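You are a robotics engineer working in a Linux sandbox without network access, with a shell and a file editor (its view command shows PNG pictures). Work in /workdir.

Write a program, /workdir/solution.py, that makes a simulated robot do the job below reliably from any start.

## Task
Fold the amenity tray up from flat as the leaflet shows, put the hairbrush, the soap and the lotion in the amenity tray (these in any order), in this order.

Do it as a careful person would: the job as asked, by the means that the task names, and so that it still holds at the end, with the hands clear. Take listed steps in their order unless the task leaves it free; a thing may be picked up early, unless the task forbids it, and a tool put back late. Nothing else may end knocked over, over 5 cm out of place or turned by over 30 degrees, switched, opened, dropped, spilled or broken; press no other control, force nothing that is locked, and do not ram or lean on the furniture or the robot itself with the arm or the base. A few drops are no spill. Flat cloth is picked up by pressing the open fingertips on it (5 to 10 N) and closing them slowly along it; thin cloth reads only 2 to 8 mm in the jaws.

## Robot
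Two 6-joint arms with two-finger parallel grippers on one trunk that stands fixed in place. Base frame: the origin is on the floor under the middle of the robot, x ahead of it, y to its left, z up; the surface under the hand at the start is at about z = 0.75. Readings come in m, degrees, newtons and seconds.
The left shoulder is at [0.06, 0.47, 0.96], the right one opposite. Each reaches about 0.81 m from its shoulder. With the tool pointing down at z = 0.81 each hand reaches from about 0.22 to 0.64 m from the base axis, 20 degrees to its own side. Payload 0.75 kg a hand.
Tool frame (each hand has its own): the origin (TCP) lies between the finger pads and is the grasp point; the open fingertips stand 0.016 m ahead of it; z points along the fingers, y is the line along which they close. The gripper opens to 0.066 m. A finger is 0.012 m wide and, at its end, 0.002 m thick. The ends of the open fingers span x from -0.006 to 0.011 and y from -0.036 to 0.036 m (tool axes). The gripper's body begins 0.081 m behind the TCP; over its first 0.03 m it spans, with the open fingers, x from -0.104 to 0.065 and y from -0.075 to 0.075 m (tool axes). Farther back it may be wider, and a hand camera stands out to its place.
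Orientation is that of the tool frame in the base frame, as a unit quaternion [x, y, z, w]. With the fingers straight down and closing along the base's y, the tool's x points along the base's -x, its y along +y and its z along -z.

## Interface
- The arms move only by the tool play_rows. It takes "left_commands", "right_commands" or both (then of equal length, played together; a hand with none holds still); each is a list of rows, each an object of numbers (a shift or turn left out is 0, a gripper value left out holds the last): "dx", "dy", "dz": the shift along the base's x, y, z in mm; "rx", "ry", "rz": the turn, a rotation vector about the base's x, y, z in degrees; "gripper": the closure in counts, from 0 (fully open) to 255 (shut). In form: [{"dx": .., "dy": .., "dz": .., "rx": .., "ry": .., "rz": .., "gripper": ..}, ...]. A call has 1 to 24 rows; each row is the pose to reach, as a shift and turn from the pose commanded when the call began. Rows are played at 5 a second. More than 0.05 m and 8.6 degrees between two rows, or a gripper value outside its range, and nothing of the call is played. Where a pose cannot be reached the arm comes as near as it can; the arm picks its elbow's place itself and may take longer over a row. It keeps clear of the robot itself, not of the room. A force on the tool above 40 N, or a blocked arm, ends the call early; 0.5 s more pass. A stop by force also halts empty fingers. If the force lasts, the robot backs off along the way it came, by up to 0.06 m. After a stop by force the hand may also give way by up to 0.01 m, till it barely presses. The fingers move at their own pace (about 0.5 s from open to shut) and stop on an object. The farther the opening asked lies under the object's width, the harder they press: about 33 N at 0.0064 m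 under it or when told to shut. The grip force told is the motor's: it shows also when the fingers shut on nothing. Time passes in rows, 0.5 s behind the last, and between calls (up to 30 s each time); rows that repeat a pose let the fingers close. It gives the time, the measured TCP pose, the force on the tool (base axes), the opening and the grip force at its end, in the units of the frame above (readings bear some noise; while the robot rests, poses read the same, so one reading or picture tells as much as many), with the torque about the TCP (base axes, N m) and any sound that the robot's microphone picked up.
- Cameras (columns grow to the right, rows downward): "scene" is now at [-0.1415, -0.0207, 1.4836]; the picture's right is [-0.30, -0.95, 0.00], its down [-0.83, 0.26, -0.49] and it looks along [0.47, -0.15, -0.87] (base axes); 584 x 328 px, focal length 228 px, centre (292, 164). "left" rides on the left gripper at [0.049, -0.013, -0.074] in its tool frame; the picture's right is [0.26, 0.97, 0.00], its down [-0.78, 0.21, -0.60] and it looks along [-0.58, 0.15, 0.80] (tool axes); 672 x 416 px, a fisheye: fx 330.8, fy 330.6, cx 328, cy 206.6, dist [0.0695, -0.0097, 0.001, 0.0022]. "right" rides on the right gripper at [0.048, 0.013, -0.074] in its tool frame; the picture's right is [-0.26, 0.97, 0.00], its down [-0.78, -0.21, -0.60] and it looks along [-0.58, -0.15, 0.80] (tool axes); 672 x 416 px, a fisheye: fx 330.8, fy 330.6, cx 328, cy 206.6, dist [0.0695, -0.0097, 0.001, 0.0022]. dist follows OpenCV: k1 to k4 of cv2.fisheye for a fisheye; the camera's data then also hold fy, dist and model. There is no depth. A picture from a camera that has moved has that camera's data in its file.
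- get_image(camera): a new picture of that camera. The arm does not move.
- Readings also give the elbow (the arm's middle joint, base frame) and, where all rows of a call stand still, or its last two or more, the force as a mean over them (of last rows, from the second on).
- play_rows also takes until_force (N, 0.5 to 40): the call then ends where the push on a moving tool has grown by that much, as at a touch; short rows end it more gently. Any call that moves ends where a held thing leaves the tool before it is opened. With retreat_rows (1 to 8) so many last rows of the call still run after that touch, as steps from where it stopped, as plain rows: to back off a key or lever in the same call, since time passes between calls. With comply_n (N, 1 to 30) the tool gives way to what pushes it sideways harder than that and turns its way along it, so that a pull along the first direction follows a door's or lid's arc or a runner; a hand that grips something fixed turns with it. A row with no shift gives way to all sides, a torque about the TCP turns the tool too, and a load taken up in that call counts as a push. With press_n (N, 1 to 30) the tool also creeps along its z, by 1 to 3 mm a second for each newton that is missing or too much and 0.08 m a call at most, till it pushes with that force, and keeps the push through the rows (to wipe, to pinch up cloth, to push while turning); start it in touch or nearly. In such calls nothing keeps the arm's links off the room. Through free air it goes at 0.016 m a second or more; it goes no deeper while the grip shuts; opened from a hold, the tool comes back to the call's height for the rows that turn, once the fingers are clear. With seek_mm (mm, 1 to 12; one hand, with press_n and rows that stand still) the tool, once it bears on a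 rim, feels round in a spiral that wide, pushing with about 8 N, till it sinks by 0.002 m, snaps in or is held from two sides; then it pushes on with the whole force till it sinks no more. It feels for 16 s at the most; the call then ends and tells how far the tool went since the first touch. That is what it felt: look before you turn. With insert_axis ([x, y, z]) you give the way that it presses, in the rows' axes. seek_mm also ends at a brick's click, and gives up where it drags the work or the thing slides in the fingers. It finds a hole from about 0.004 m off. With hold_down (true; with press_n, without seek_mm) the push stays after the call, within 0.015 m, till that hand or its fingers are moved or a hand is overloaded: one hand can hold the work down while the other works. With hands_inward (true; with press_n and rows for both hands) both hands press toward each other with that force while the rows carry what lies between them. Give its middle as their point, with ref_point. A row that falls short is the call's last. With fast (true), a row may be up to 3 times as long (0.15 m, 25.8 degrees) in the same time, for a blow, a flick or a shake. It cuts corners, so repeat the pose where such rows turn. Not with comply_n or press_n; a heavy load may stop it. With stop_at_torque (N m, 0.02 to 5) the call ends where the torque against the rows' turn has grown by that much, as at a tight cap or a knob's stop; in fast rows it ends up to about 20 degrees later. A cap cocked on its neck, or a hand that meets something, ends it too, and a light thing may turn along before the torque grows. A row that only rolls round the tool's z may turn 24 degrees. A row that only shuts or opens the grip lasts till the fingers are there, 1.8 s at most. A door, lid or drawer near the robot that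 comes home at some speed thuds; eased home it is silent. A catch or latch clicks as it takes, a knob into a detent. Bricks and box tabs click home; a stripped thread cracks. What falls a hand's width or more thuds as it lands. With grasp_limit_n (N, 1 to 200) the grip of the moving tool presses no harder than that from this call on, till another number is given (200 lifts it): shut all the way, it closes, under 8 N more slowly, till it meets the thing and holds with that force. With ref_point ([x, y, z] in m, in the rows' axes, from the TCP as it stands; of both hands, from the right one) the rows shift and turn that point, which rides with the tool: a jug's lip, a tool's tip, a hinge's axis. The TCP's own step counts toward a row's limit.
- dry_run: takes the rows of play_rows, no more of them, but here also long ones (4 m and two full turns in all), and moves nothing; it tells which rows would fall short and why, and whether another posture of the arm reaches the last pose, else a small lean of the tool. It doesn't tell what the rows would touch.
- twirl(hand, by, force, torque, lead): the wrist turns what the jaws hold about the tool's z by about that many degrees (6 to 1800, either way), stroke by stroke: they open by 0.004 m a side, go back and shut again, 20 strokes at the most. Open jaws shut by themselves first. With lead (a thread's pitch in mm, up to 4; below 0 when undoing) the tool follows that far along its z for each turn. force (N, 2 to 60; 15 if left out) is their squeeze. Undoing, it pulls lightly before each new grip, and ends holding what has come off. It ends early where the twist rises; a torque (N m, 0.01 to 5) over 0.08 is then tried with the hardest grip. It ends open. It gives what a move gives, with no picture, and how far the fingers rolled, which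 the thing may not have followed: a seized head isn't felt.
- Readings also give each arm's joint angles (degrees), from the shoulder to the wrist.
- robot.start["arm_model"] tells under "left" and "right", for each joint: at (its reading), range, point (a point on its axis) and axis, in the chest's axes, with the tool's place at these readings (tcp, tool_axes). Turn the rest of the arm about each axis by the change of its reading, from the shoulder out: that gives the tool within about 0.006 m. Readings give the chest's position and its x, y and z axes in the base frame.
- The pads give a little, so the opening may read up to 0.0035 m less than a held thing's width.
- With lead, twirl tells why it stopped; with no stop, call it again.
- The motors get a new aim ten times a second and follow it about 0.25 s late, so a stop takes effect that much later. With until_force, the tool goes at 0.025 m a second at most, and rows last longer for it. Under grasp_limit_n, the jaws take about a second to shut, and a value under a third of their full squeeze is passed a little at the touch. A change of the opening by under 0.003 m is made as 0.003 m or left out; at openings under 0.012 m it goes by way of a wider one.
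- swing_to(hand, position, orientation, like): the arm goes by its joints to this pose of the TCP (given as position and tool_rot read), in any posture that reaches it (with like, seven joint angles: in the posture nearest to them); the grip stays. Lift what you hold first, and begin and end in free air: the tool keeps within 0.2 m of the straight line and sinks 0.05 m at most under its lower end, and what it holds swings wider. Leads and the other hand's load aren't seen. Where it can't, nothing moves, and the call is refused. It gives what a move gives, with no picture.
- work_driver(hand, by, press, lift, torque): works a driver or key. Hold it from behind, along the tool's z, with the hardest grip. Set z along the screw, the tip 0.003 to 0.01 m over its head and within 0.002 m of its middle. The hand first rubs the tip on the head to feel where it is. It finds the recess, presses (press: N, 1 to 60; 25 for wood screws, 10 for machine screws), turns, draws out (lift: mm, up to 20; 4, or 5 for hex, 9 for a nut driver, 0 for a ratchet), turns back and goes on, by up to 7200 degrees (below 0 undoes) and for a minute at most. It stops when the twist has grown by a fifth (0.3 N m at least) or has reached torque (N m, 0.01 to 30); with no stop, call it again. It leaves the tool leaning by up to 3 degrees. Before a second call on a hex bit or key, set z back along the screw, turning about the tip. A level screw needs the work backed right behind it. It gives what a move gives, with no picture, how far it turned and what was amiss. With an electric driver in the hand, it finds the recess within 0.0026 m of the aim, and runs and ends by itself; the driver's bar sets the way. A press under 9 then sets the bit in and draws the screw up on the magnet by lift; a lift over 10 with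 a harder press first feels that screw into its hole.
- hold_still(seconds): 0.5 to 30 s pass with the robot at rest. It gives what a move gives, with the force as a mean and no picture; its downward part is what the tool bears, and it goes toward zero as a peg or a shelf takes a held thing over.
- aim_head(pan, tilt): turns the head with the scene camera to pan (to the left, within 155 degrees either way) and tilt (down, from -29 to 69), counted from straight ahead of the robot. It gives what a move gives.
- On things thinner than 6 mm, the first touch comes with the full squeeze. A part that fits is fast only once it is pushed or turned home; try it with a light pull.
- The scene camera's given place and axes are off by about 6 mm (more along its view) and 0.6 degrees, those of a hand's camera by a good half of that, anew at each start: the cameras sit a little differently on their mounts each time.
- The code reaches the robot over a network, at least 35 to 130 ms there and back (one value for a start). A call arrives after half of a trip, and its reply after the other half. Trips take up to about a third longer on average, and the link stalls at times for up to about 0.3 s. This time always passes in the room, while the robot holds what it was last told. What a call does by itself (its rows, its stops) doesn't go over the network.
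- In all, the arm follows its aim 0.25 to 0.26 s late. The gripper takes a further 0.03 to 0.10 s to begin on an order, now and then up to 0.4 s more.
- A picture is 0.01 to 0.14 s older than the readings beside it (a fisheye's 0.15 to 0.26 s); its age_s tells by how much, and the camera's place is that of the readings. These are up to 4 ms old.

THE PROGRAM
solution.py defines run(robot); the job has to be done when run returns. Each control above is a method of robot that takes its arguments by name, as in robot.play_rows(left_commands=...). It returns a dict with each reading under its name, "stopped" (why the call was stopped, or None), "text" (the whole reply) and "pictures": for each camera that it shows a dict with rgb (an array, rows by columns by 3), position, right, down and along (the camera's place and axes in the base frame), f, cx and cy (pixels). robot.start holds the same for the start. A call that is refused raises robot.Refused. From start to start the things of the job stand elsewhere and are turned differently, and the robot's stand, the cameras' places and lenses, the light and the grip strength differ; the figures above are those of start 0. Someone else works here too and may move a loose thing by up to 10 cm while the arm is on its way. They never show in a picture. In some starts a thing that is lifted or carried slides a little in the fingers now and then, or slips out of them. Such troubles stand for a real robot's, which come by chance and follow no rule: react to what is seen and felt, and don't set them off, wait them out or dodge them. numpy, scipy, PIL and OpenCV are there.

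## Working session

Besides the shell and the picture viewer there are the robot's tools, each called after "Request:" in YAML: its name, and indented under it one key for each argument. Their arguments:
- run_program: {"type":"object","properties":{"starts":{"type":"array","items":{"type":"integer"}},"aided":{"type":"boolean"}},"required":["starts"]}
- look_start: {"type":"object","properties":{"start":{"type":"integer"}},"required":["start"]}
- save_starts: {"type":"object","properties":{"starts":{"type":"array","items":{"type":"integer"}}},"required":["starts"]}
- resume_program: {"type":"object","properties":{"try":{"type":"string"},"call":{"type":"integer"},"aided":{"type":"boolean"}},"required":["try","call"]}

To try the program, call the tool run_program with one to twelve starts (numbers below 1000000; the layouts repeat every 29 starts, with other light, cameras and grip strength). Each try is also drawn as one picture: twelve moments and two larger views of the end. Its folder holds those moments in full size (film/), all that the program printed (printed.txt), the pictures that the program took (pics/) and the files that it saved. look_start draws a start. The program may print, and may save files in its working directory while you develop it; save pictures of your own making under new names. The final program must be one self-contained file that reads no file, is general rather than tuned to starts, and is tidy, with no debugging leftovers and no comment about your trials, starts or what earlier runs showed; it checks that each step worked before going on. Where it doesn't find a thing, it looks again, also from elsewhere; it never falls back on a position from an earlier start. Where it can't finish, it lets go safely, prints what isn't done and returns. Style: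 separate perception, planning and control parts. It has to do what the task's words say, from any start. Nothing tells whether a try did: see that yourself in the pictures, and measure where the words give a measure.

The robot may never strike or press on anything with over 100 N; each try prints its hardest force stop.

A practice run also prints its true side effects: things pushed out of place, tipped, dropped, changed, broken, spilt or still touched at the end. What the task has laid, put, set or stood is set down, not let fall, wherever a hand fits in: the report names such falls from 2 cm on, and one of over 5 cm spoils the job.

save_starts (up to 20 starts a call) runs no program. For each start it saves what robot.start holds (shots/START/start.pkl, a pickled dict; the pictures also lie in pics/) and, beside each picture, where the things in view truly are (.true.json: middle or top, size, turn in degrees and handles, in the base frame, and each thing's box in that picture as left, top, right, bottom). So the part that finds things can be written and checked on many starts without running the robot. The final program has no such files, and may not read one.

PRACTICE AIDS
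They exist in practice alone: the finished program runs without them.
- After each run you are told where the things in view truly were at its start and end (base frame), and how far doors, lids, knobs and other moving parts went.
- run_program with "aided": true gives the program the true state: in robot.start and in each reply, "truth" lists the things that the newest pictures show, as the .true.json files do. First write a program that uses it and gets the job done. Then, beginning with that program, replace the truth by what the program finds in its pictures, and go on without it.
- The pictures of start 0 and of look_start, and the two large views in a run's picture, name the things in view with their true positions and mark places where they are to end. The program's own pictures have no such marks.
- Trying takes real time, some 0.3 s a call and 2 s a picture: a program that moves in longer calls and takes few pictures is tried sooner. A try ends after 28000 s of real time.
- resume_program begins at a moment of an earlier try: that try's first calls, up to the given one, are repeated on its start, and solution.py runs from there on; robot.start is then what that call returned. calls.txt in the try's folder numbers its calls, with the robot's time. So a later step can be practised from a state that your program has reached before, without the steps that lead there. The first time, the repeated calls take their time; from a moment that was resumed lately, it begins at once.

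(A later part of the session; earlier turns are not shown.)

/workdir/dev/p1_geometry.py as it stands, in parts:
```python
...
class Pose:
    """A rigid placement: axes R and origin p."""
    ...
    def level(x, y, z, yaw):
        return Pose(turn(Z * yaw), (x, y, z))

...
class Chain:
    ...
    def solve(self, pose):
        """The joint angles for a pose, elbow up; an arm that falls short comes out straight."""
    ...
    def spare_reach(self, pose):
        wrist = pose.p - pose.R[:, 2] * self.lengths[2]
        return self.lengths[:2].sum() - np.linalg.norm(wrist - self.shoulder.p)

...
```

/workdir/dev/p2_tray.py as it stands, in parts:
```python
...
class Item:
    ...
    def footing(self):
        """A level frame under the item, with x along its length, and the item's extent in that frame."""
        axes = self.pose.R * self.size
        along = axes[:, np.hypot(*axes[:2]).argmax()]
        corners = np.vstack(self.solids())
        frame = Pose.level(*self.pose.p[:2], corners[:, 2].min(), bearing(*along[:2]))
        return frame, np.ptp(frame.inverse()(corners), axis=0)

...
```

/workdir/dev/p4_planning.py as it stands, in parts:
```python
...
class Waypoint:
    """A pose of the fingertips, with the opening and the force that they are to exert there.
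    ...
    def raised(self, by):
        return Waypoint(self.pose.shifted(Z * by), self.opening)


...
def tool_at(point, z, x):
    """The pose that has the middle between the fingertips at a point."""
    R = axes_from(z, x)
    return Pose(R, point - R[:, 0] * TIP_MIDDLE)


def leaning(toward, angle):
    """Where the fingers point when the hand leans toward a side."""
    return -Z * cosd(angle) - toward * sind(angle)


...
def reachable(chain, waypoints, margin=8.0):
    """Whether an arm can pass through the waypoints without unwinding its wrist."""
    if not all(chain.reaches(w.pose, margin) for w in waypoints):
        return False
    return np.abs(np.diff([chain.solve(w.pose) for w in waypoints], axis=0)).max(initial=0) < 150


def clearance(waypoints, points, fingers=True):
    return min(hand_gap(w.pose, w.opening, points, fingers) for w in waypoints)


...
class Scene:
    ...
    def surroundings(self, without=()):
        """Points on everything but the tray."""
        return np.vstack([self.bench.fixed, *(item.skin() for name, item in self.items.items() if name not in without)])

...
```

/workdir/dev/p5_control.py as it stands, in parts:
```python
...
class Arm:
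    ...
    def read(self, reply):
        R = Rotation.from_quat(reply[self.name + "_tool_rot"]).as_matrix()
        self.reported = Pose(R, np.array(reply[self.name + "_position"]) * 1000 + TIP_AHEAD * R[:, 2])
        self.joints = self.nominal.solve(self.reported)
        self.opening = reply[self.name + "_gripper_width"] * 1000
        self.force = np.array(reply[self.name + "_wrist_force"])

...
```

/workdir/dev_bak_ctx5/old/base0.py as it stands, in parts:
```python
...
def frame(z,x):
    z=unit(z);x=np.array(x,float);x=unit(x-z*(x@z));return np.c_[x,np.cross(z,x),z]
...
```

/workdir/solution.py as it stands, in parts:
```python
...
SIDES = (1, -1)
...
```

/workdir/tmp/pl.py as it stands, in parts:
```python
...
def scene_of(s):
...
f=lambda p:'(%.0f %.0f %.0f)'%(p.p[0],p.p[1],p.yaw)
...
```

```bash
cd /workdir; cat dev/p7_folding.py dev/p8_packing.py dev/p9_run.py
```

```text
# ======================================================================================
# Handling the tray
# ======================================================================================

WALLS = [("wall", side) for side in SIDES]
STANDING = 85.5


class Handler:
    """What folding and packing have in common."""

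    def __init__(self, rig, lookout):
        self.rig, self.lookout = rig, lookout

    @property
    def scene(self):
        return self.lookout.scene

    @property
    def tray(self):
        return self.lookout.scene.tray

    def pinch(self, arm, what, thinnest, thickest, limit=FULL_GRIP):
        self.rig.grip(arm, 0.0, rows=4 if limit == FULL_GRIP else 8, grasp_limit_n=limit)
        if not thinnest < arm.opening < thickest:
            raise Setback(f"the fingers did not close on {what}")

    def carry(self, grip, poses):
        """Takes the tray by a long wall with the left hand, leads it through some poses and sets it down."""
        arm = self.rig.left
        self.lookout.hover(arm, grip.raised(HOVER))
        self.rig.move(arm, *placed(self.tray.pose, [grip]), stride=15)
        self.pinch(arm, "a long wall", 0.8, 6.0)
        way = [Waypoint(pose @ grip.pose, 0.0) for pose in (self.tray.pose, *poses[1:])]
        try:
            self.rig.move(arm, *(waypoint.raised(4) for waypoint in way), way[-1], laden=True)
        finally:
            held = arm.pose @ grip.pose.inverse()
            self.scene.shift_tray(Pose.level(*held.p[:2], TABLE, held.yaw))
        self.rig.grip(arm, grip.opening)
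        self.rig.move(arm, arm.aim.raised(HOVER))


class Folder(Handler):
    """Folds the tray with the left hand, while the right one holds it down where that is needed."""

    def __init__(self, rig, lookout):
        super().__init__(rig, lookout)
        self.worker, self.holder = rig.left, rig.right

    def expect(self, folds):
        self.scene.tray = self.tray.with_folds(folds)

    def follow(self, waypoints, **options):
        """Moves the working hand along waypoints in the tray's frame."""
        self.rig.move(self.worker, *placed(self.tray.pose, waypoints), **options)

    def drag(self):
        """Slides the flat blank with the fingertips pressed on its floor."""
        press, shift = plan_drag(self.worker.chain, self.scene)
        self.lookout.fly(self.worker, press.raised(HOVER).pose, press.opening)
        self.lookout.confirm_tray(self.worker)
        there = press.pose.shifted(shift)
        self.rig.move(self.worker, press.raised(10))
        self.rig.move(self.worker, press, replace(press, push=-14 * Z), stride=5)
        self.rig.move(self.worker, Waypoint(there, push=-14 * Z), stride=12)
        self.rig.move(self.worker, Waypoint(there), Waypoint(there).raised(HOVER))
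        self.scene.tray = self.tray.at(self.tray.pose.shifted(0.85 * shift))
        self.lookout.sight_tray()

    def take_edge(self, jaw, angle, grip):
        """Sets the fingers across a crease and, with a grip, on the panel's edge; gives their anchor and tilt."""
        anchor, tilt = jaw.anchor(angle), np.interp(angle, (10, 25), (-2.5, 0))
        span = min(FULL_OPENING, jaw.span(anchor, tilt, angle) + (0 if grip else 3))
        self.lookout.hover(self.worker, jaw.at(anchor, tilt, FULL_OPENING, lift=HOVER))
        self.follow([jaw.at(anchor, tilt, FULL_OPENING, lift=8)])
        self.follow([jaw.at(anchor, tilt, FULL_OPENING, lift=0.7), *[jaw.at(anchor, tilt, span, lift=0.7)] * 2,
                     jaw.at(anchor, tilt, span, press=16)], stride=3.5)
        self.follow([jaw.at(anchor, tilt, span, press=26 if grip else 20)], stride=5)
        if grip:
            self.follow([jaw.at(anchor, tilt, span - 1, span - 15, press=26, grip=grip)], grasp_limit_n=float(grip))
            anchor += np.clip(self.worker.opening + 0.7 - span, -8, 2)
            felt, _ = jaw.stance(self.tray.pose.inverse() @ self.worker.pose, self.worker.opening)
            self.scene.tray = self.tray.at(self.tray.pose @ Pose(p=jaw.frame.R[:, 1] * np.clip(anchor - felt, -4, 4)))
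        return anchor, tilt

    def stroke(self, jaw, angle, profile_from, grip, dwell=0.0):
        """Works a panel up once; gives the angle that it was taken to."""
        anchor, tilt = self.take_edge(jaw, angle, grip)
        profile = profile_from(anchor, tilt)
        steps, reached = jaw.stroke(anchor, profile, grip), profile[-1][0]
        try:
            self.follow(steps, laden=bool(grip))
            if grip and self.worker.opening < steps[-1].opening + 3:
                reached = angle
            if dwell and reached > 115 and self.worker.opening < steps[-1].opening + 14:
                self.rig.wait(dwell)
        except Setback:
            anchor, tilt = jaw.stance(self.tray.pose.inverse() @ self.worker.pose, self.worker.opening)
            profile, reached = [(tilt + 20, tilt)], np.interp(tilt - 3, *np.transpose(profile)[::-1])
        self.rig.ease(self.worker, 8.0)
        self.follow(jaw.release(anchor, profile), stride=7)
        self.follow([jaw.at(anchor, 0, FULL_OPENING, lift=HOVER)])
        return reached

    def raise_walls(self):
        """Bends the long walls past upright, stroke by stroke, until they stay standing."""
        goals, misses = dict.fromkeys(SIDES, 150.0), 0
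        for _ in range(24):
            side = min(SIDES, key=lambda side: self.tray.folds["wall", side])
            angle = max(0.0, self.tray.folds["wall", side])
            if angle >= STANDING:
                return
            jaws = {s: wall_jaw(self.worker.chain, self.tray, s, self.scene.surroundings()) for s in SIDES}
            if not all(jaws.values()):
                self.drag()
                continue
            jaw, upright = jaws[side], self.tray.at(Pose())
            grip = np.interp(angle, (2, 12), (17, 7)) + 2 * (misses % 4) if angle <= HOOKED else 0.0
            reached = self.stroke(jaw, angle, lambda anchor, tilt: wall_profile(jaw, upright, side, anchor, tilt, goals[side]),
                                  grip, dwell=20)
            if reached > 140:
                goals[side] = min(goals[side] + 6, 164)
            self.expect({("wall", side): max(angle, 0.58 * reached - (0 if reached > 115 else 8))})
            ranges = {name: (0, 112) for name in WALLS}
            if reached > 125:
                ranges.update({("ear", end, side): (-84, 0) for end in SIDES})
            self.lookout.sight_tray(ranges)
            misses = misses + 1 if self.tray.folds["wall", side] < angle + 4 else 0
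        raise Setback("the long walls do not stay up")

    def lift_flap(self):
        """Creases the end's flap just so far that a fingertip fits under its edge; more would spoil the roll."""
        for grip in (11.0, 14.0, 9.0, 17.0):
            if self.tray.folds["inner", 1] > 5:
                return
            reached = self.stroke(FLAP_JAW, 0.0, lambda anchor, tilt: FLAP_JAW.profile(anchor, 0.0, tilt, 31, 0), grip)
            self.expect({("inner", 1): max(0.0, 0.58 * reached - 12.5)})
            self.lookout.sight_tray()
        raise Setback("the end's flap does not come up")

    def hold_down(self, holds):
        """Presses the floor down with the other hand, while the working one watches from above the flap."""
        keys = plan_hold(self.holder.chain, self.tray.pose, holds, self.scene.surroundings(), margin=0.0)
        if not keys:
            raise Setback("the tray cannot be held where it lies")
        hold, above = placed(self.tray.pose.inverse(), keys)
        self.lookout.fly(self.worker, self.tray.pose @ WATCH.pose)
        self.lookout.fly(self.holder, self.tray.pose @ above.pose, 0.0)
        self.lookout.confirm_tray(self.worker)
        self.rig.move(self.holder, *placed(self.tray.pose, [hold.raised(10)]), stride=15)
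        self.rig.move(self.holder, *placed(self.tray.pose, [hold.raised(0), hold]), stride=5)

    def let_go(self):
        """Draws the holding hand out of the tray."""
        self.rig.move(self.holder, self.holder.aim.raised(0), stride=10)
        self.rig.move(self.holder, *plan_retreat(self.holder.chain, self.holder.aim.pose), stride=12)

    def fold_ear(self, side):
        """Pinches an ear and bends it so far in that it stays across the end."""
        angle = max(-45.0, self.tray.folds["ear", 1, side])
        grip = ear_grip(side, angle, FULL_OPENING)
        self.lookout.hover(self.worker, grip.raised(HOVER))
        self.follow([grip], stride=15)
        self.pinch(self.worker, "an ear", 0.8, 6.0)
        self.follow(ear_swing(side, angle, 146))
        self.rig.wait(12)
        self.follow(ear_swing(side, 146, 95))
        self.expect({("ear", 1, side): 82.0})
        self.rig.grip(self.worker, 25.0)
        self.follow([ear_grip(side, 95, 25.0).raised(HOVER)])

    def raise_flap(self):
        approach, slide, lift, bend, leave = raising_pass()
        self.lookout.fly(self.worker, self.tray.pose @ approach[0].pose, approach[0].opening)
        for waypoints, stride in ((approach, 20), (slide, 5), (lift, 7), (bend, 5)):
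            self.follow(waypoints, stride=stride)
        self.rig.wait(6)
        self.expect(end_folds(1, 52.0, 57.0, 11.0))
        self.follow(leave, stride=10)

    def roll_flap(self):
        """Rolls the raised flap over the ears, till it lies flat against them."""
        approach, roll, pinch = rolling_pass()
        self.lookout.fly(self.worker, self.tray.pose @ approach[0].pose, approach[0].opening)
        self.follow(approach)
        self.follow(roll + pinch, stride=6)
        if self.worker.opening > 13:
            self.follow([seating_grip(14)], stride=2)
        self.follow([seating_grip()], stride=3)
        self.pinch(self.worker, "the three layers of the end wall", 7.0, 11.5)
        self.expect(end_folds(1, 90.0, 75.0, 105.0))

    def seat_flap(self):
        """Draws the flap down by rocking the pinched wall, at need with an eased grip, till the tabs click home."""
        for lean, grip in ((-5, FULL_GRIP), (-8, 8.0), (-11, 8.0), (-12, 16.0)):
            if self.rig.heard_click:
                break
            for limit in (2.0, 3.0, 4.0) if grip < FULL_GRIP else ():
                self.follow([seating_grip()] * 4, grasp_limit_n=limit)
            self.follow([seating_grip(lean / 2, press=4), *[seating_grip(lean, press=4)] * 2, seating_grip()],
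                        stride=2, grasp_limit_n=grip)
        if not self.rig.heard_click:
            raise Setback("the end's tabs do not click into their slots")

    def press_ridge(self):
        """Presses the end wall's top level, which drives the tabs fully home."""
        self.lookout.fly(self.worker, self.tray.pose @ ridge_press(RIM_HEIGHT + 40).pose, ridge_press().opening)
        self.follow([ridge_press(RIM_HEIGHT + 8)])
        self.follow([ridge_press(), ridge_press(press=20)], stride=3)
        self.follow([ridge_press(), ridge_press(RIM_HEIGHT + 40)])
        self.expect({**end_folds(1, 90.0, 90.0, 90.0), **{("ear", 1, side): 90.0 for side in SIDES}})

    def roll_end(self):
        """Folds the end at the tray's +x until its tabs click, going on from whatever state it is in."""
        holds = holding_poses(self.tray)
        flat = self.tray.folds["outer", 1] < 35
        self.place_for_work(holds)
        if flat:
            self.lift_flap()
            self.place_for_work(holds)
        self.hold_down(holds)
        if flat:
            for side in SIDES:
                if self.tray.folds["ear", 1, side] < 68:
                    self.fold_ear(side)
            self.raise_flap()
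        self.roll_flap()
        self.seat_flap()
        self.let_go()
        self.rig.grip(self.worker, 30.0, grasp_limit_n=FULL_GRIP)
        self.follow([seating_grip(opening=30.0).raised(HOVER)])
        self.lookout.rest(self.holder)

    def begin_end(self):
        """Turns the tray's frame so that the end to be closed next, the nearer one to its work place, is at +x."""
        if self.tray.folds["outer", 1] > 45 or (self.tray.folds["outer", -1] < 45 and abs(wrap(self.tray.pose.yaw - 80)) > 90):
            self.scene.tray = self.tray.reversed()
        self.rig.heard_click = False

    def review_end(self):
        ranges = {**dict.fromkeys(WALLS, (63, 112)), **{("ear", 1, side): (-84, 98) for side in SIDES},
                  **end_folds(1, (0, 91), (0, 98), (0, 112))}
        self.lookout.sight_tray(None if self.rig.heard_click else ranges)

    def close_end(self):
        if not self.rig.heard_click:
            self.roll_end()
        self.press_ridge()
        self.lookout.sight_tray({("outer", 1): (0, 91)})
        if self.tray.folds["outer", 1] < 78:
            self.rig.heard_click = False
            raise Setback("the end has sprung open")
        self.expect({("outer", 1): 90.0})

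    def place_for_work(self, holds):
        chains = self.worker.chain, self.holder.chain
        for _ in range(3):
            if workable(*chains, self.tray.pose, holds, self.scene.surroundings(), 3.0):
                return
            self.carry(*plan_carry(self.worker.chain, self.scene, work_poses(*chains, self.scene, holds)))
            self.lookout.sight_tray({name: (70, 112) for name in WALLS})
        raise Setback("the tray cannot be placed where both hands reach it")


GENTLE_GRIP = 10.0


class Packer(Handler):
    """Puts the toiletries into the folded tray with the right hand."""

    def __init__(self, rig, lookout):
        super().__init__(rig, lookout)
        self.arm = rig.right

    def take_stock(self):
        """Measures the tray and the items with the packing hand's own camera; gives the names of those outside."""
        before = self.tray
        self.lookout.sight_tray(arm=self.arm if self.arm.chain.spare_reach(Pose(p=before.pose.p)) > -190 else None)
        after, self.scene.tray = self.tray, before
        self.scene.shift_tray(after.pose)
        for item in list(self.scene.items.values()):
            self.lookout.sight_item(item)
        return [name for name in self.scene.items if name not in self.scene.packed()]

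    def advance(self):
        """Puts the next item in, or brings the tray within reach for that."""
        move, carrying = plan_packing(self.arm.chain, self.rig.left.chain, self.scene)
        if carrying:
            self.lookout.rest(self.arm)
            return self.carry(*carrying)
        self.lookout.rest(self.rig.left)
        item, take = self.pick_up(move.item, move.take)
        try:
            self.transfer(item, take, *placed(self.tray.pose, [move.put]), RIM_HEIGHT + 10)
            self.lookout.confirm_tray(self.arm)
            self.set_down(*placed(self.tray.pose, [move.put]))
            self.scene.items[item.name] = move.stowed.at(self.tray.pose @ move.stowed.pose)
        except Slip:
            self.scene.items[item.name] = item.stances(self.arm.pose.p)[0]
            raise
        except Setback:
            self.transfer(item, take, take, 20.0)
            self.set_down(take)
            raise

    def pick_up(self, item, take):
        """Checks the item from just above it and grips it gently; gives it and the hand's waypoint as they then are."""
        frame, (_, width, height) = item.footing()
        above = take.raised(frame.p[2] + height + 28 - take.pose.p[2])
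        self.lookout.fly(self.arm, above.raised(30).pose, take.opening)
        self.rig.move(self.arm, above)
        seen = self.lookout.confirm_item(self.arm, item)
        take, = placed(seen.pose @ item.pose.inverse(), [take])
        self.rig.move(self.arm, take.raised(above.pose.p[2] - take.pose.p[2]), take, stride=10)
        self.pinch(self.arm, f"the {item.name}", width - 5, width + 3, GENTLE_GRIP)
        return seen, take

    def transfer(self, item, take, goal, lift):
        load = take.pose.inverse()(item.skin())
        way = plan_transfer(self.arm.chain, self.arm.aim.pose, goal, load, self.scene.everything([item.name]), lift)
        self.rig.move(self.arm, way[0], stride=10, laden=True)
        self.rig.move(self.arm, *way[1:], laden=True)
        if self.arm.opening < item.footing()[1][1] - 12:
            raise Slip(0)

    def set_down(self, put):
        self.rig.move(self.arm, Waypoint(put.pose.shifted(Z * 14), 0.0), stride=10, laden=True)
        self.rig.move(self.arm, Waypoint(put.pose, 0.0, -Z), stride=4, laden=True)
        self.rig.grip(self.arm, put.opening, rows=3)
        self.rig.move(self.arm, put.raised(CRUISE), stride=12, grasp_limit_n=FULL_GRIP)


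# ======================================================================================
# The job
# ======================================================================================

class Job:
    """Takes the steps in their order, and takes a step again, after a fresh look, where it goes amiss."""

    def __init__(self, robot):
        self.rig = Rig(robot)
        self.lookout = Lookout(self.rig)
        self.folder, self.packer = Folder(self.rig, self.lookout), Packer(self.rig, self.lookout)

    def persist(self, step, tries, look_again=lambda: None):
        for attempt in range(tries):
            try:
                if attempt:
                    self.withdraw()
                    look_again()
                return step()
            except Setback:
                if attempt == tries - 1:
                    raise

    def withdraw(self):
        """Lets go and takes both hands out of the work."""
        for arm, _ in itertools.product(self.rig.arms, range(3)):
            if arm.pose.p[2] < TABLE + 100:
                with contextlib.suppress(Setback):
                    self.rig.back_off(arm)

    def measure(self):
        self.persist(self.lookout.calibrate, 4)
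        self.persist(self.lookout.find_lotion, 3)

    def raise_walls(self):
        self.persist(self.folder.raise_walls, 5, lambda: self.lookout.sight_tray(ANY_FOLDS))

    def close_end(self):
        self.folder.begin_end()
        self.persist(self.folder.close_end, 6, self.folder.review_end)

    def pack(self):
        for _ in range(16):
            outside = self.persist(self.packer.take_stock, 3)
            if not outside:
                return
            try:
                self.packer.advance()
            except Setback:
                self.withdraw()
        raise Setback("still outside: " + ", ".join(outside))

    def finish(self):
        """Takes both hands clear of the work."""
        self.withdraw()
        for arm in self.rig.arms if self.lookout.scene else ():
            with contextlib.suppress(Setback):
                self.persist(functools.partial(self.lookout.rest, arm), 2)


def run(robot):
    job = Job(robot)
    steps = [("find the tray and the toiletries", job.measure), ("fold the long walls up", job.raise_walls),
             ("close one end", job.close_end), ("close the other end", job.close_end),
             ("put the toiletries in the tray", job.pack)]
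    try:
        while steps:
            steps[0][1]()
            del steps[0]
    except Setback as setback:
        print(f"Not done: {'; '.join(name for name, _ in steps)} ({setback}).")
    finally:
        job.finish()
```

```bash
cd /workdir; cat tmp/pl.py tmp/pp.py tmp/env.py; cat dev/e1.py dev/e2.py dev/build.py; cat dev/aid.py
```

```text
exec(open('/workdir/tmp/env.py').read())
def scene_of(s):
    st=start(s);T=truth(s);L,R=Arm('left',st),Arm('right',st)
    import os
    f=f'/workdir/runs/055_start{s}/views.pkl'
    tray=Tray(Pose.level(*np.array(T['amenity tray']['centre'][:2])*1000,TABLE,T['amenity tray']['yaw']))
    items=[it.at(Pose.level(*np.array(T[it.name]['centre'])*1000,T[it.name]['yaw'])) for it in ITEMS]
    p=st['pictures']['scene'];v=View(p,reported_camera(p));b=Bench(v,tray,items,0)
    x0=b.front if b.front>240 else 205
    lf=T.get('folding leaflet');lx,ly=(lf['centre'][0]*1000-96,lf['centre'][1]*1000+215) if lf else (x0+235,-10 if T['soap']['centre'][1]>-0.25 else -90)
    b.fixed=np.vstack([box_skin(vec(lx,ly-430,750),vec(lx+200,ly,1020),14),box_skin(vec(x0+400,130,750),vec(x0+560,460,880),14),box_corners([PLATFORM_FRONT],np.arange(-560,561,12),np.arange(TABLE,PLATFORM_TOP,12)),Bench.board_under(items)])
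    return L,R,Scene(b,tray,items)
f=lambda p:'(%.0f %.0f %.0f)'%(p.p[0],p.p[1],p.yaw)
if __name__=='__main__':
  for s in map(int,sys.argv[1:]):
    L,R,sc=scene_of(s);t0=time.time();txt=f'{s} x0 {sc.bench.front:.0f} {f(sc.tray.pose)}'
    try:
        st=[wall_jaw(L.chain,sc.tray,k,sc.surroundings()) for k in SIDES]
        if not all(st):
            pr,sh=plan_drag(L.chain,sc);txt+=f' drag {sh[:2]}';sc.tray=sc.tray.at(sc.tray.pose.shifted(sh))
        else: txt+=f' st {st}'
        sc.tray=sc.tray.with_folds({('wall',k):89 for k in SIDES})
        for end in (0,1):
            if end==0 and abs(wrap(sc.tray.pose.yaw-80))>90: sc.tray=sc.tray.reversed()
            H=holding_poses(sc.tray);g,path=plan_carry(L.chain,sc,work_poses(L.chain,R.chain,sc,H));sc.tray=sc.tray.at(path[-1]);h=plan_hold(R.chain,path[-1],H,sc.surroundings())[0].pose;hl=path[-1].inverse()@h
            txt+=f' | {f(path[-1])} n{len(path)} gx{g.pose.p[0]:.0f} H{len(H)} lean {np.degrees(np.arccos(-h.R[2,2])):.0f} at {hl.p[:2]} to {bearing(-hl.R[0,2],-hl.R[1,2]):.0f}'
            sc.tray=sc.tray.with_folds({**end_folds(1,90,90,90),('ear',1,1):90,('ear',1,-1):90}).reversed()
    except Setback as e: txt+=' FAIL '+str(e)
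    print(txt,'%.0fs'%(time.time()-t0),flush=True)
__name__='x';exec(open('/workdir/tmp/pl.py').read())
FOLDED={k:90. for k in CREASES}
for s in map(int,sys.argv[1:]):
    L,R,sc=scene_of(s);t0=time.time();LOG.clear()
    try:
        sc.tray=sc.tray.with_folds({('wall',k):89 for k in SIDES}).with_folds({**end_folds(-1,90,90,90),('ear',-1,1):90,('ear',-1,-1):90})
        sc.tray=Tray(next(work_poses(L.chain,R.chain,sc,holding_poses(sc.tray))),FOLDED);txt=f'{s} x0 {sc.bench.front:.0f} {f(sc.tray.pose)} brush {f(sc.items["hairbrush"].pose)}'
        for k in range(6):
            if len(sc.packed())==3: break
            m,c=plan_packing(R.chain,L.chain,sc)
            if c: sc.shift_tray(c[1][-1]);txt+=f' > {f(sc.tray.pose)}';continue
            put,=placed(sc.tray.pose,[m.put]);w=plan_transfer(R.chain,m.take.pose,put,m.take.pose.inverse()(m.item.skin()),sc.everything([m.item.name]),62)
            lean=lambda p:np.degrees(np.arccos(-p.R[2,2]))
            txt+=f' |{m.item.name[0]} {m.stowed.pose.p[0]:.0f},{m.stowed.pose.p[1]:.0f} l{lean(m.take.pose):.0f}/{lean(put.pose):.0f} g{clearance([put],np.vstack([sc.tray.skin(),*[sc.items[n].skin() for n in sc.packed()]]))-1.5:.0f} h{max(x.pose.p[2] for x in w)-put.pose.p[2]:.0f} t{max(lean(x.pose) for x in w):.0f}'+('' if all(R.chain.reaches(x.pose) for x in w) else ' UNREACH')
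            sc.items[m.item.name]=m.stowed.at(sc.tray.pose@m.stowed.pose)
    except Setback as e: txt+=' FAIL '+str(e)
    print(txt,'%.0fs'%(time.time()-t0),flush=True)
import sys,glob,pickle,json,time
exec(''.join(open(f).read() for f in sorted(glob.glob('/workdir/dev/p[0-9]*.py')))+open('/workdir/dev/aid.py').read())
def load_cp(f): return fancy(pickle.load(open(f,'rb')))
def start(s): return pickle.load(open(f'/workdir/shots/{s}/start.pkl','rb'))
def truth(s):
    T={}
    for f in glob.glob(f'/workdir/shots/{s}/pics/*.true.json'):
        d=json.load(open(f));d=d if isinstance(d,list) else d.get('things',d)
        for t in d: T[t['name']]=t
    return T
def montage(ims,cols,scale=1):
    h=max(i.shape[0] for i in ims);w=max(i.shape[1] for i in ims);ims=[cv2.copyMakeBorder(np.ascontiguousarray(i),0,h-i.shape[0],0,w-i.shape[1],0) for i in ims]
    while len(ims)%cols: ims.append(ims[0]*0)
    cv2.imwrite('/workdir/tmp/m.png',cv2.resize(np.vstack([np.hstack(ims[i:i+cols]) for i in range(0,len(ims),cols)])[...,::-1],None,fx=scale,fy=scale,interpolation=cv2.INTER_AREA if scale<1 else cv2.INTER_CUBIC))
def outline(v,things,im=None,col=(255,0,0)):
    im=v.rgb.copy() if im is None else im
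    for t in things:
        m=v.paint(np.zeros_like(v.hidden),t.solids());im[(m-cv2.erode(m,np.ones((3,3),np.uint8)))>0]=col
    return im
SPY.append(type('S',(),{'n':0}))
def experiment(robot):
    job=Job(robot);trace(job);lk=job.lookout;rig=job.rig
    job.measure()
    try:
        mid=np.mean([i.pose.p for i in lk.scene.items.values()],axis=0)
        lk.views_of(rig.right,mid,250);T=dict(TRUTH)
        for it in ITEMS:
            if it.name in T: lk.views_of(rig.right,GAUGE[0](np.array(T[it.name]['centre'])*1000),200)
        lk.rest(rig.right)
    except Setback as e: say('views',e)
    checkpoint(rig,lk=lk)
    job.raise_walls();job.close_end();job.close_end();lk.rest(*rig.arms);rig.look_with_head();checkpoint(rig,lk=lk);say('FOLDED')
def experiment(robot):
    d=restore(robot);rig,lk=d['rig'],d['lk'];fo=Folder(rig,lk);L=rig.left
    for side,station in((1,0),(-1,60)):
      j=wall_jaw(L.chain,fo.tray,side,fo.scene.surroundings());jaw=Jaw(Pose.level(station,side*WALL_HINGE,0,90-90*side),j.flip,WALL_WIDTH)
      tt=lambda:true_tray(TRUTH,fo.tray.pose);th=lambda:tt().folds['wall',side];J=lambda v:jaw.frame.R.T@fo.tray.pose.R.T@np.array(v)
      fo.hover(jaw.at(14.6,-2,66,lift=HOVER))
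      for G,t0,lean in((13,-2.5,0),(17,-2.5,0),(21,-2.5,0),(8,-2.5,0),(13,-3.2,0),(17,-3.2,0),(13,-2.5,10),(13,-2.5,-10),(17,-2.5,5)):
        a=14.6;jaw.lean=lean;fo.scene.tray=fo.tray.at(tt().pose)
        fo.follow([jaw.at(a,t0-0.5,66,lift=8)]);fo.follow([jaw.at(a,t0-0.5,66)],stride=3);sp=jaw.span(a,t0,0)
        fo.follow([jaw.at(a,t0-0.5,66,press=10),jaw.at(a,t0-0.5,sp,press=10),jaw.at(a,t0,sp,press=25)],stride=8);p0=tt().pose
        s=f'{side} G {G} t {t0} l {lean}: th0 {th():.1f} sh {J(rig.reply["left_moment"])[0]/L.force[2]/0.033:.1f} w {L.opening:.1f}'
        fo.follow([jaw.at(a,t0,sp-1,sp-16,press=25)],grasp_limit_n=G);a+=L.opening+0.7-sp
        def st(): l=jaw.stance(fo.tray.pose.inverse()@L.pose,L.opening);return f' | {th():.1f} w {L.opening:.1f} G {rig.reply["left_grasp_force"]:.0f} F {J(L.force)[1]:.0f},{L.force[2]:.0f} t {l[1]:.1f}'
        s+=st();pr=jaw.profile(a,0,t0,16,0);ws=[replace(w,opening=sp-16) for w in jaw.stroke(a,pr,12)]
        for part in (ws[:3],ws[3:5],ws[5:]):
            fo.follow(part);s+=st()
            if th()<2: break
        rig.ease(L,8);bent=th()>2
        fo.follow([jaw.at(a,10,66,press=4),jaw.at(a,10,66,lift=10)]+([jaw.at(30,0,66,lift=20),jaw.at(30,0,66),jaw.at(30,-1,66,press=15),jaw.at(30,0,66)] if bent else [])+[jaw.at(30,0,66,lift=10)],stride=12);say(s)
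import sys,glob,base64,zlib
src=''.join(open(f).read() for f in sorted(glob.glob('/workdir/dev/p[0-9]*.py')))
if len(sys.argv)>1:
    src+=open('/workdir/dev/aid.py').read()+''.join(open(f'/workdir/dev/{e}.py').read() for e in sys.argv[1].split(','))
    if len(sys.argv)>2: src+='\nSTATE=%r\n'%base64.b64encode(zlib.compress(open(sys.argv[2],'rb').read()))
src=src.rstrip()+'\n'
compile(src,'solution.py','exec');open('/workdir/solution.py','w').write(src)
# ---------------- dev helpers ----------------
import re, pickle, base64, zlib, traceback, time
np.set_printoptions(precision=1, suppress=True, linewidth=200)
GAUGE=[Pose()];LOG=[];VIEWS=[];TRUTH={}
def say(*a): LOG.append(' '.join(f'{x:.1f}' if isinstance(x,float) else str(x) for x in a))
TN={('wall',1):'back wall',('wall',-1):'front wall'}
for _e,_n in((1,'right'),(-1,'left')):
    TN.update({('ear',_e,1):_n+' back ear',('ear',_e,-1):_n+' front ear',('outer',_e):_n+' outer wall',('top',_e):_n+' wall top',('inner',_e):_n+' inner wall'})
def true_tray(T,like=None):
    if 'amenity tray' not in T: return None
    t=T['amenity tray'];tray=Tray(Pose.level(t['centre'][0]*1000,t['centre'][1]*1000,750,t['yaw']))
    tray=tray.with_folds({k:T['amenity tray '+n]['now'] if 'amenity tray '+n in T else np.nan for k,n in TN.items()})
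    A=[0j];B=[complex(*t['centre'][:2])*1000];P=Tray(Pose(),{k:np.nan_to_num(v) for k,v in tray.folds.items()}).panel_poses()
    for k,n in TN.items():
        par=PANELS[k].parent;ok=True
        while par!='floor': ok&=np.isfinite(tray.folds[par]);par=PANELS[par].parent
        if 'amenity tray '+n in T and ok:
            A.append(complex(*P[k](PANELS[k].hinge+(Y*83.7*k[2] if k[0]=='ear' else 0))[:2]));B.append(complex(*T['amenity tray '+n]['pivot'][:2])*1000)
    A=np.array(A);B=np.array(B);a=np.angle(((B-B.mean())*np.conj(A-A.mean())).sum()+3000*np.exp(1j*np.radians(t['yaw'])));c=B.mean()-A.mean()*np.exp(1j*a)
    tray.pose=Pose.level(c.real,c.imag,750,np.degrees(a))
    if like is not None and abs(wrap(like.yaw-tray.pose.yaw))>90:
        tray=Tray(tray.pose@Pose.level(0,0,0,180),{k:tray.folds[(k[0],*[-v for v in k[1:]])] for k in CREASES})
    if like is not None: tray.pose=GAUGE[0]@tray.pose
    tray.tilt=t.get('tilt');tray.z=t['centre'][2]*1000
    return tray
def show(t):
    if t is None: return 'none'
    f=lambda *k:'%.0f'%t.folds[k]
    return f"[{t.pose.p[0]:.1f} {t.pose.p[1]:.1f} {t.pose.yaw:.1f}{' tilt %s'%t.tilt if getattr(t,'tilt',0) else ''}] W {f('wall',1)},{f('wall',-1)} "+' '.join(f"{'+' if e>0 else '-'}(e {f('ear',e,1)},{f('ear',e,-1)} o {f('outer',e)},{f('top',e)},{f('inner',e)})" for e in SIDES)
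class Spy:
    def __init__(s,robot,n=0): s.r=robot;s.start=robot.start;s.Refused=robot.Refused;s.n=n;s.note(robot.start)
    def note(s,r):
        if r.get('truth') is not None: TRUTH.clear();TRUTH.update({t['name']:t for t in r['truth']})
    def __getattr__(s,k):
        if k.startswith('__'): raise AttributeError(k)
        def f(**kw):
            r=getattr(s.r,k)(**kw);s.n+=1;s.note(r)
            extra=[l for l in r['text'].split('\n') if not l.startswith(('clock','left_','right_','chest','head','left joints','right joints','taken','every row','stops so far'))]
            if extra or r.get('stopped'): say(f'  #{s.n}',' | '.join(extra)[:200],'>>',(r.get('stopped') or '')[:80])
            return r
        return f
def snap(rig,cam,tag=''):
    if cam=='scene': p=rig.robot.get_image(camera='scene')['pictures']['scene'];v=View(p,reported_camera(p))
    else: v=rig.look(getattr(rig,cam))
    cv2.imwrite(f'v{rig.robot.n:04d}_{tag}.png',v.rgb[...,::-1]);return v
def status(rig,tray,tag,arm=None):
    t=true_tray(TRUTH,tray.pose);s=''
    if arm:
        inv=(t or tray).pose.inverse();s=f' tip {inv(arm.pose((3.2,0,0)))} err {inv.R@(arm.pose.p-arm.aim.pose.p)} F {inv.R@arm.force} w {arm.opening:.1f}'
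    say(f'#{rig.robot.n}',tag,show(t)+s);return t
def plain(o):
    if isinstance(o,dict): return {k:plain(v) for k,v in o.items()}
    if isinstance(o,(list,tuple)): return type(o)(plain(v) for v in o)
    if type(o).__name__ in globals() and hasattr(o,'__dict__'): return {'__c':type(o).__name__,**{k:plain(v) for k,v in vars(o).items() if k not in('robot','smooth','teal','rig','overview')}}
    return o
def fancy(o):
    if isinstance(o,dict):
        d={k:fancy(v) for k,v in o.items()}
        if '__c' in d:
            x=object.__new__(globals()[d.pop('__c')]);x.__dict__.update(d)
            if isinstance(x,Rig): x.arms=[x.left,x.right]
            if isinstance(x,Rig): x.__dict__.setdefault('heard_click',False)
            if isinstance(x,Arm): x.__dict__.setdefault('adrift',False);x.__dict__.setdefault('accepted',(x.commanded,x.aim))
            return x
        return d
    if isinstance(o,(list,tuple)): return type(o)(fancy(v) for v in o)
    return o
def checkpoint(rig,**kw):
    rig.reply={k:v for k,v in rig.reply.items() if k!='pictures'}
    pickle.dump(plain(dict(rig=rig,n=rig.robot.n,G=GAUGE[0],**kw)),open(f'cp{rig.robot.n}.pkl','wb'))
def restore(robot):
    d=fancy(pickle.loads(zlib.decompress(base64.b64decode(STATE))));robot.n=d['n'];d['rig'].robot=robot;d['lk'].rig=d['rig'];GAUGE[0]=d.get('G',GAUGE[0]);return d
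def run(robot):
    t0=time.time();spy=Spy(robot);SPY[:]=[spy]
    try: experiment(spy)
    except Exception: say(traceback.format_exc()[-1100:])
    say('calls',spy.n,'real',time.time()-t0)
    open('log.txt','w').write('\n'.join(LOG)+'\n')
    if VIEWS: pickle.dump(VIEWS,open('views.pkl','wb'))
SPY=[]
def gauge(tray):
    GAUGE[0]=Pose();t=true_tray(TRUTH,tray.pose)
    if t: GAUGE[0]=tray.pose@t.pose.inverse();say('gauge',t.pose.step_to(tray.pose)[[0,1,5]])
def diff(tray):
    t=true_tray(TRUTH,tray.pose)
    return 'no truth' if t is None else f'err {(t.pose.inverse()@tray.pose).p[:2]} {wrap(tray.pose.yaw-t.pose.yaw):.1f} T {short(show(t))}'
def folds(t): return short(show(t).split(']')[1])
def short(s): return re.sub(r' ?[+-]\(e (-?[01]|nan),(-?[01]|nan) o (-?[01]|nan),(-?[01]|nan),(-?[01]|nan)\)','',s)
def wrapm(cls,name,after=None,before=None):
    f=getattr(cls,name) if not isinstance(cls,dict) else cls[name]
    def g(*a,**k):
        if before: before(*a,**k)
        try: r=f(*a,**k)
        except Setback as e: say(f'#{SPY[0].n} !!',name,e);raise
        if after: after(r,*a,**k)
        return r
    if isinstance(cls,dict): cls[name]=g
    else: setattr(cls,name,g)
def keep(v,rig,arm=None):
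    v.n=SPY[0].n;VIEWS.append(dict(n=v.n,jpg=None,cam=arm.name if arm else 'scene',view={k:plain(x) for k,x in vars(v).items() if k not in('smooth','teal','rgb','hidden')},hidden=zlib.compress(v.hidden.tobytes()),png=cv2.imencode('.png',v.rgb[...,::-1])[1].tobytes(),truth=dict(TRUTH),G=plain(GAUGE[0]),tool=plain(arm.pose) if arm else None,opening=arm.opening if arm else None))
wrapm(Rig,'look',keep);wrapm(Rig,'look_with_head',keep)
FITS=[]
def _m(r,views,guess,play,ranges=None,**k):
    FITS.append(r[1]);VIEWS.append(dict(fit=[getattr(v,"n",0) for v in views],guess=plain(guess),play=play,ranges=ranges,result=plain(r[0]),wrong=r[1]))
wrapm(globals(),'measure',_m)
def fits(): s=' '.join('%.3f'%w for w in FITS[-3:]);FITS.clear();return s
wrapm(Lookout,'sight_tray',lambda r,lk,*a,**k:say(f'#{SPY[0].n} sight',fits(),diff(lk.scene.tray),'|',folds(lk.scene.tray)))
def true_item(name):
    t=TRUTH.get(name);return t and (GAUGE[0]@Pose.level(*(np.array(t['centre'])*1000),t['yaw']),t.get('tilt',0))
def idiff(it,tray=None):
    t=true_item(it.name)
    if not t: return 'no truth'
    loc=f' in tray {tray.pose.inverse()(t[0].p)} {(t[0].yaw-tray.pose.yaw+90)%180-90:.0f}' if tray and holds(tray,it) else f' at {t[0].p}'
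    return f'err {it.pose.p-t[0].p} {0 if it.round else (it.footing()[0].yaw-t[0].yaw+90)%180-90:.1f}'+loc+(f' tilt {t[1]}' if t[1] else '')
wrapm(Lookout,'sight_item',lambda r,lk,g:say(f'#{SPY[0].n} item',g.name,fits(),idiff(lk.scene.items[g.name],lk.scene.tray)))
wrapm(Lookout,'confirm_item',lambda r,lk,arm,old:say(f'#{SPY[0].n} confirm',r.name,fits(),idiff(r)))
def inhand(s,name):
    t=true_item(name);return f'w {s.arm.opening:.1f} G {s.rig.reply["right_grasp_force"]:.0f} F {s.arm.force} e {s.arm.pose.p-s.arm.aim.pose.p}'+(f' rel {s.arm.pose.inverse()(t[0].p)} tilt {t[1]}' if t else '')
def _pp(r,packer,carrier,scene):
    m,c=r
    if m: say('plan',m.item.name,'slot',m.stowed.pose.p[:2],'take z',m.take.pose.R[:,2]*10,'put z',m.put.pose.R[:,2]*10,'spare %.0f'%packer.spare_reach(scene.tray.pose@m.put.pose))
    else: say('plan carry to',c[1][-1].p[:2],c[1][-1].yaw)
wrapm(globals(),'plan_packing',_pp)
def packtrace():
    wrapm(Packer,'pick_up',lambda r,s,it,t:say(f'#{SPY[0].n} picked',inhand(s,it.name)))
    wrapm(Packer,'transfer',lambda r,s,it,*a:(NAME.__setitem__(0,it.name),say(f'#{SPY[0].n} carried',inhand(s,it.name))))
    wrapm(Packer,'set_down',lambda r,s,p:say(f'#{SPY[0].n} put',NAME[0],inhand(s,NAME[0]).split(' rel')[0]))
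    for n in 'advance take_stock'.split(): wrapm(Packer,n)
NAME=['']
wrapm(Lookout,'confirm_tray',lambda r,*a,**k:VERBOSE[0] and say(f'#{SPY[0].n} confirm',fits(),diff(a[0].scene.tray).split(' T ')[0]))
def _c(r,lk):
    gauge(lk.scene.tray);say('head err',lk.rig.head_error,'front',lk.scene.bench.front)
    for a in lk.rig.arms: say(a.name,a.chain.zero-a.nominal.zero,a.nominal_mount.step_to(a.mount))
wrapm(Lookout,'calibrate',_c)
wrapm(globals(),'place_camera',lambda r,*a:r is None and say('no fit',SPY[0].n,fits()))
def armstate(rig,arm,tray):
    inv=tray.pose.inverse();i=lambda v:'%.0f,%.0f,%.0f'%tuple(v)
    return f'tip {i(inv(arm.pose((3.2,0,0))))} e {i(inv.R@(arm.pose.p-arm.aim.pose.p))} F {i(inv.R@arm.force)} w {arm.opening:.1f}/{arm.aim.opening:.0f} G {rig.reply[arm.name+"_grasp_force"]:.0f}'
VERBOSE=[0];PART=[lambda t:'W %.0f,%.0f'%(t.folds['wall',1],t.folds['wall',-1])]
def detail(s):
    t=true_tray(TRUTH,s.tray.pose);say(f'  #{SPY[0].n}',armstate(s.rig,s.worker,s.tray),*([PART[0](t),'slid %.0f,%.0f'%tuple((s.tray.pose.inverse()@t.pose).p[:2]),t.tilt or ''] if t else []))
_follow=Folder.follow
def follow(s,ws,**k):
    if not VERBOSE[0] or len(ws)<=VERBOSE[0]: _follow(s,ws,**k);return VERBOSE[0] and s.worker.aim.push.any() and detail(s)
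    for i in range(0,len(ws),VERBOSE[0]): _follow(s,ws[i:i+VERBOSE[0]],**k);detail(s)
Folder.follow=follow
wrapm(Folder,'stroke',lambda r,s,jaw,angle,*a,**k:say(f'#{SPY[0].n} stroke at',jaw.frame.p[:2],jaw.lean,'from',float(angle),'to',float(r)))
CP=[None]
def autocp(rig,**kw):
    wrapm(Lookout,'sight_tray',lambda r,*a,**k:checkpoint(rig,**kw))
def trace(job):
    PART[0]=lambda t:folds(t).split(' -(')[0]
    packtrace();wrapm(Handler,'carry',lambda r,s,*a:say(f'#{SPY[0].n} carried tray'))
    for n in 'drag hold_down fold_ear raise_flap roll_flap seat_flap press_ridge'.split():
        wrapm(Folder,n,lambda r,s,*a,n=n,**k:(say(n,[x for x in a if isinstance(x,(int,str))]),detail(s),LOG.append(LOG.pop(-2)+LOG.pop())))
    for n in 'raise_walls close_end'.split(): wrapm(Folder,n)
    wrapm(Rig,'back_off',lambda r,s,a:say('backed off',a.name))
    wrapm(Folder,'hold_down',lambda r,s,h:say('  holder',(s.tray.pose.inverse()@s.holder.aim.pose).p,'lean %.0f'%np.degrees(np.arccos(-s.holder.aim.pose.R[2,2])),'F',s.holder.force))
    autocp(job.rig,lk=job.lookout)
def resumed(robot):
    d=restore(robot);job=Job.__new__(Job);job.rig,job.lookout=d['rig'],d['lk'];job.folder=Folder(job.rig,job.lookout);job.packer=Packer(job.rig,job.lookout);return job
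```

```bash
cd /workdir; cp -r dev dev_bak_ctx6; cat > tmp/g1.py <<'E'
__name__='x';exec(open('/workdir/tmp/pl.py').read())
for s,name in ((2,'hairbrush'),(22,'soap'),(25,'soap'),(21,'soap'),(21,'hairbrush')):
    L,R,sc=scene_of(s);it=sc.items[name];frame,(_,width,_)=it.footing();print(s,name,f(frame),it.footing()[1],'front',sc.bench.front)
    ob=sc.surroundings([name]);ob=ob[ob[:,2]>frame.p[2]+5]
    for lean,flip in itertools.product((0,12,24,35),SIDES):
        grasp=tool_at(Z*8,leaning(X,lean),flip*X);t=''
        for yaw in (0,180):
            take=Waypoint(frame@Pose.level(0,0,0,yaw)@grasp,width+13);keys=[take.raised(h) for h in (96,40,0)]
            t+=f' | {reachable(R.chain,keys,5)} sp {R.chain.spare_reach(keys[0].pose):.0f} q {R.chain.solve(take.pose).round()} c {clearance(keys,ob):.0f}'
        print(lean,flip,t)
print(R.chain.limits)
E
python3 tmp/g1.py
```

```text
2 hairbrush (379 -281 90) [130.  28.  20.] front 216.92025137918154
0 1  | True sp 218 q [ 30.  24. 116.   0.  40. 120.] c -6 | True sp 215 q [ 31.  24. 115.   0.  41. -59.] c -6
0 -1  | True sp 215 q [ 31.  24. 115.   0.  41. -59.] c -6 | True sp 218 q [ 30.  24. 116.   0.  40. 120.] c -6
12 1  | True sp 196 q [ 36.  27. 110. -13.  50. 135.] c -6 | True sp 237 q [ 25.  22. 120.  20.  34. -81.] c -6
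12 -1  | True sp 193 q [ 37.  28. 109. -12.  51. -45.] c -6 | True sp 239 q [ 24.  22. 121.  20.  34.  98.] c -6
24 1  | True sp 174 q [ 41.  33. 103. -21.  62. 143.] c -6 | True sp 256 q [  18.   22.  124.   44.   34. -109.] c -6
24 -1  | True sp 170 q [ 41.  34. 102. -20.  62. -36.] c -6 | True sp 258 q [ 17.  23. 124.  44.  34.  69.] c -6
35 1  | True sp 154 q [ 44.  39.  97. -26.  73. 148.] c -6 | True sp 270 q [  12.   25.  126.   62.   39. -131.] c -6
35 -1  | True sp 151 q [ 45.  40.  96. -25.  73. -32.] c -6 | True sp 272 q [ 11.  26. 126.  63.  39.  47.] c -6
22 soap (395 -314 -116) [60. 45. 22.] front 215.92813280353735
0 1  | True sp 216 q [ 25.  24. 115.   0.  41. -39.] c -21 | True sp 220 q [ 25.  23. 117.   0.  40. 141.] c -10
0 -1  | True sp 220 q [ 25.  23. 117.   0.  40. 141.] c -10 | True sp 216 q [ 25.  24. 115.   0.  41. -39.] c -21
12 1  | True sp 249 q [ 21.  21. 123.  17.  28. -58.] c -12 | True sp 187 q [ 29.  29. 108.  -9.  54. 150.] c -14
12 -1  | True sp 254 q [ 20.  20. 124.  18.  28. 120.] c -12 | True sp 183 q [ 29.  29. 107.  -8.  54. -29.] c -23
24 1  | True sp 282 q [ 15.  19. 130.  53.  23. -97.] c -10 | True sp 156 q [ 32.  35.  98. -13.  68. 155.] c -26
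24 -1  | True sp 286 q [ 14.  20. 131.  54.  22.  80.] c -6 | True sp 152 q [ 32.  36.  97. -13.  68. -24.] c -28
35 1  | True sp 309 q [   9.   21.  135.   86.   28. -135.] c -13 | True sp 129 q [ 34.  42.  89. -17.  80. 158.] c -32
35 -1  | True sp 313 q [  9.  22. 135.  88.  28.  43.] c -9 | True sp 125 q [ 35.  43.  88. -17.  81. -22.] c -32
25 soap (514 -115 -119) [60. 45. 22.] front 318.2426987840365
0 1  | True sp 15 q [ 38.  60.  45.   0.  75. -23.] c -21 | True sp 20 q [ 38.  58.  49.   0.  73. 157.] c -10
0 -1  | True sp 20 q [ 38.  58.  49.   0.  73. 157.] c -10 | True sp 15 q [ 38.  60.  45.   0.  75. -23.] c -21
12 1  | True sp 56 q [ 36.  50.  66.   6.  54. -28.] c -16 | False sp -20 q [ 40.  77.  11.  -4. 103. 158.] c -18
12 -1  | True sp 62 q [ 36.  49.  68.   6.  52. 152.] c -12 | False sp -25 q [ 40.  77.  11.  -4. 103. -22.] c -22
24 1  | True sp 96 q [ 34.  44.  80.  18.  35. -40.] c -12 | False sp -57 q [ 41.  78.  11.  -9. 113. 158.] c -32
24 -1  | True sp 102 q [ 34.  44.  82.  19.  34. 139.] c -8 | False sp -62 q [ 41.  79.  11.  -9. 113. -22.] c -32
35 1  | True sp 132 q [ 32.  42.  90.  45.  23. -67.] c -13 | False sp -88 q [ 42.  80.  11. -13. 122. 157.] c -33
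35 -1  | True sp 137 q [ 32.  41.  92.  47.  22. 110.] c -9 | False sp -93 q [ 42.  80.  11. -13. 121. -22.] c -30
21 soap (447 -59 -56) [60. 45. 22.] front 329.7446737691462
0 1  | True sp 28 q [ 47.  56.  53.   0.  71. -77.] c 19 | True sp 30 q [ 46.  55.  54.   0.  71. 102.] c 28
0 -1  | True sp 30 q [ 46.  55.  54.   0.  71. 102.] c 28 | True sp 28 q [ 47.  56.  53.   0.  71. -77.] c 19
12 1  | True sp 37 q [ 43.  54.  57.  13.  67. -86.] c 3 | True sp 20 q [ 51.  59.  48. -12.  77. 110.] c 25
12 -1  | True sp 39 q [42. 54. 58. 13. 67. 93.] c 20 | True sp 18 q [ 51.  60.  47. -12.  78. -70.] c 25
24 1  | True sp 45 q [ 38.  54.  60.  26.  66. -97.] c -10 | True sp 8 q [ 55.  65.  38. -22.  86. 114.] c 24
24 -1  | True sp 46 q [37. 54. 60. 26. 66. 83.] c 3 | False sp 7 q [ 55.  66.  36. -22.  87. -66.] c 24
35 1  | True sp 49 q [  34.   56.   60.   38.   68. -106.] c -13 | False sp -2 q [ 58.  75.  22. -32.  98. 114.] c 23
35 -1  | True sp 50 q [34. 56. 60. 38. 68. 74.] c -9 | False sp -4 q [ 58.  78.  16. -32. 100. -67.] c 23
21 hairbrush (401 -139 -56) [130.  28.  20.] front 329.7446737691462
0 1  | True sp 116 q [ 45.  38.  88.   0.  54. -79.] c 24 | True sp 117 q [ 44.  38.  88.   0.  54. 100.] c 22
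0 -1  | True sp 117 q [ 44.  38.  88.   0.  54. 100.] c 22 | True sp 116 q [ 45.  38.  88.   0.  54. -79.] c 24
12 1  | True sp 123 q [ 39.  38.  89.  15.  52. -94.] c 20 | True sp 108 q [ 49.  40.  85. -14.  59. 112.] c 24
12 -1  | True sp 123 q [38. 38. 90. 15. 52. 85.] c 19 | True sp 107 q [ 50.  41.  84. -14.  59. -67.] c 24
24 1  | True sp 127 q [  34.   39.   90.   30.   55. -109.] c 11 | True sp 99 q [ 54.  44.  81. -25.  66. 122.] c 22
24 -1  | True sp 128 q [33. 40. 90. 30. 55. 71.] c 11 | True sp 97 q [ 54.  44.  80. -25.  66. -57.] c 21
35 1  | True sp 130 q [  29.   42.   90.   42.   59. -120.] c 7 | True sp 89 q [ 58.  48.  76. -33.  74. 128.] c 18
35 -1  | True sp 130 q [29. 42. 89. 42. 59. 59.] c 7 | True sp 87 q [ 58.  49.  75. -33.  74. -51.] c 17
[[-175.  175.]
 [-104.   70.]
 [   2.  178.]
 [-175.  175.]
 [-105.  126.]
 [-175.  175.]]
```

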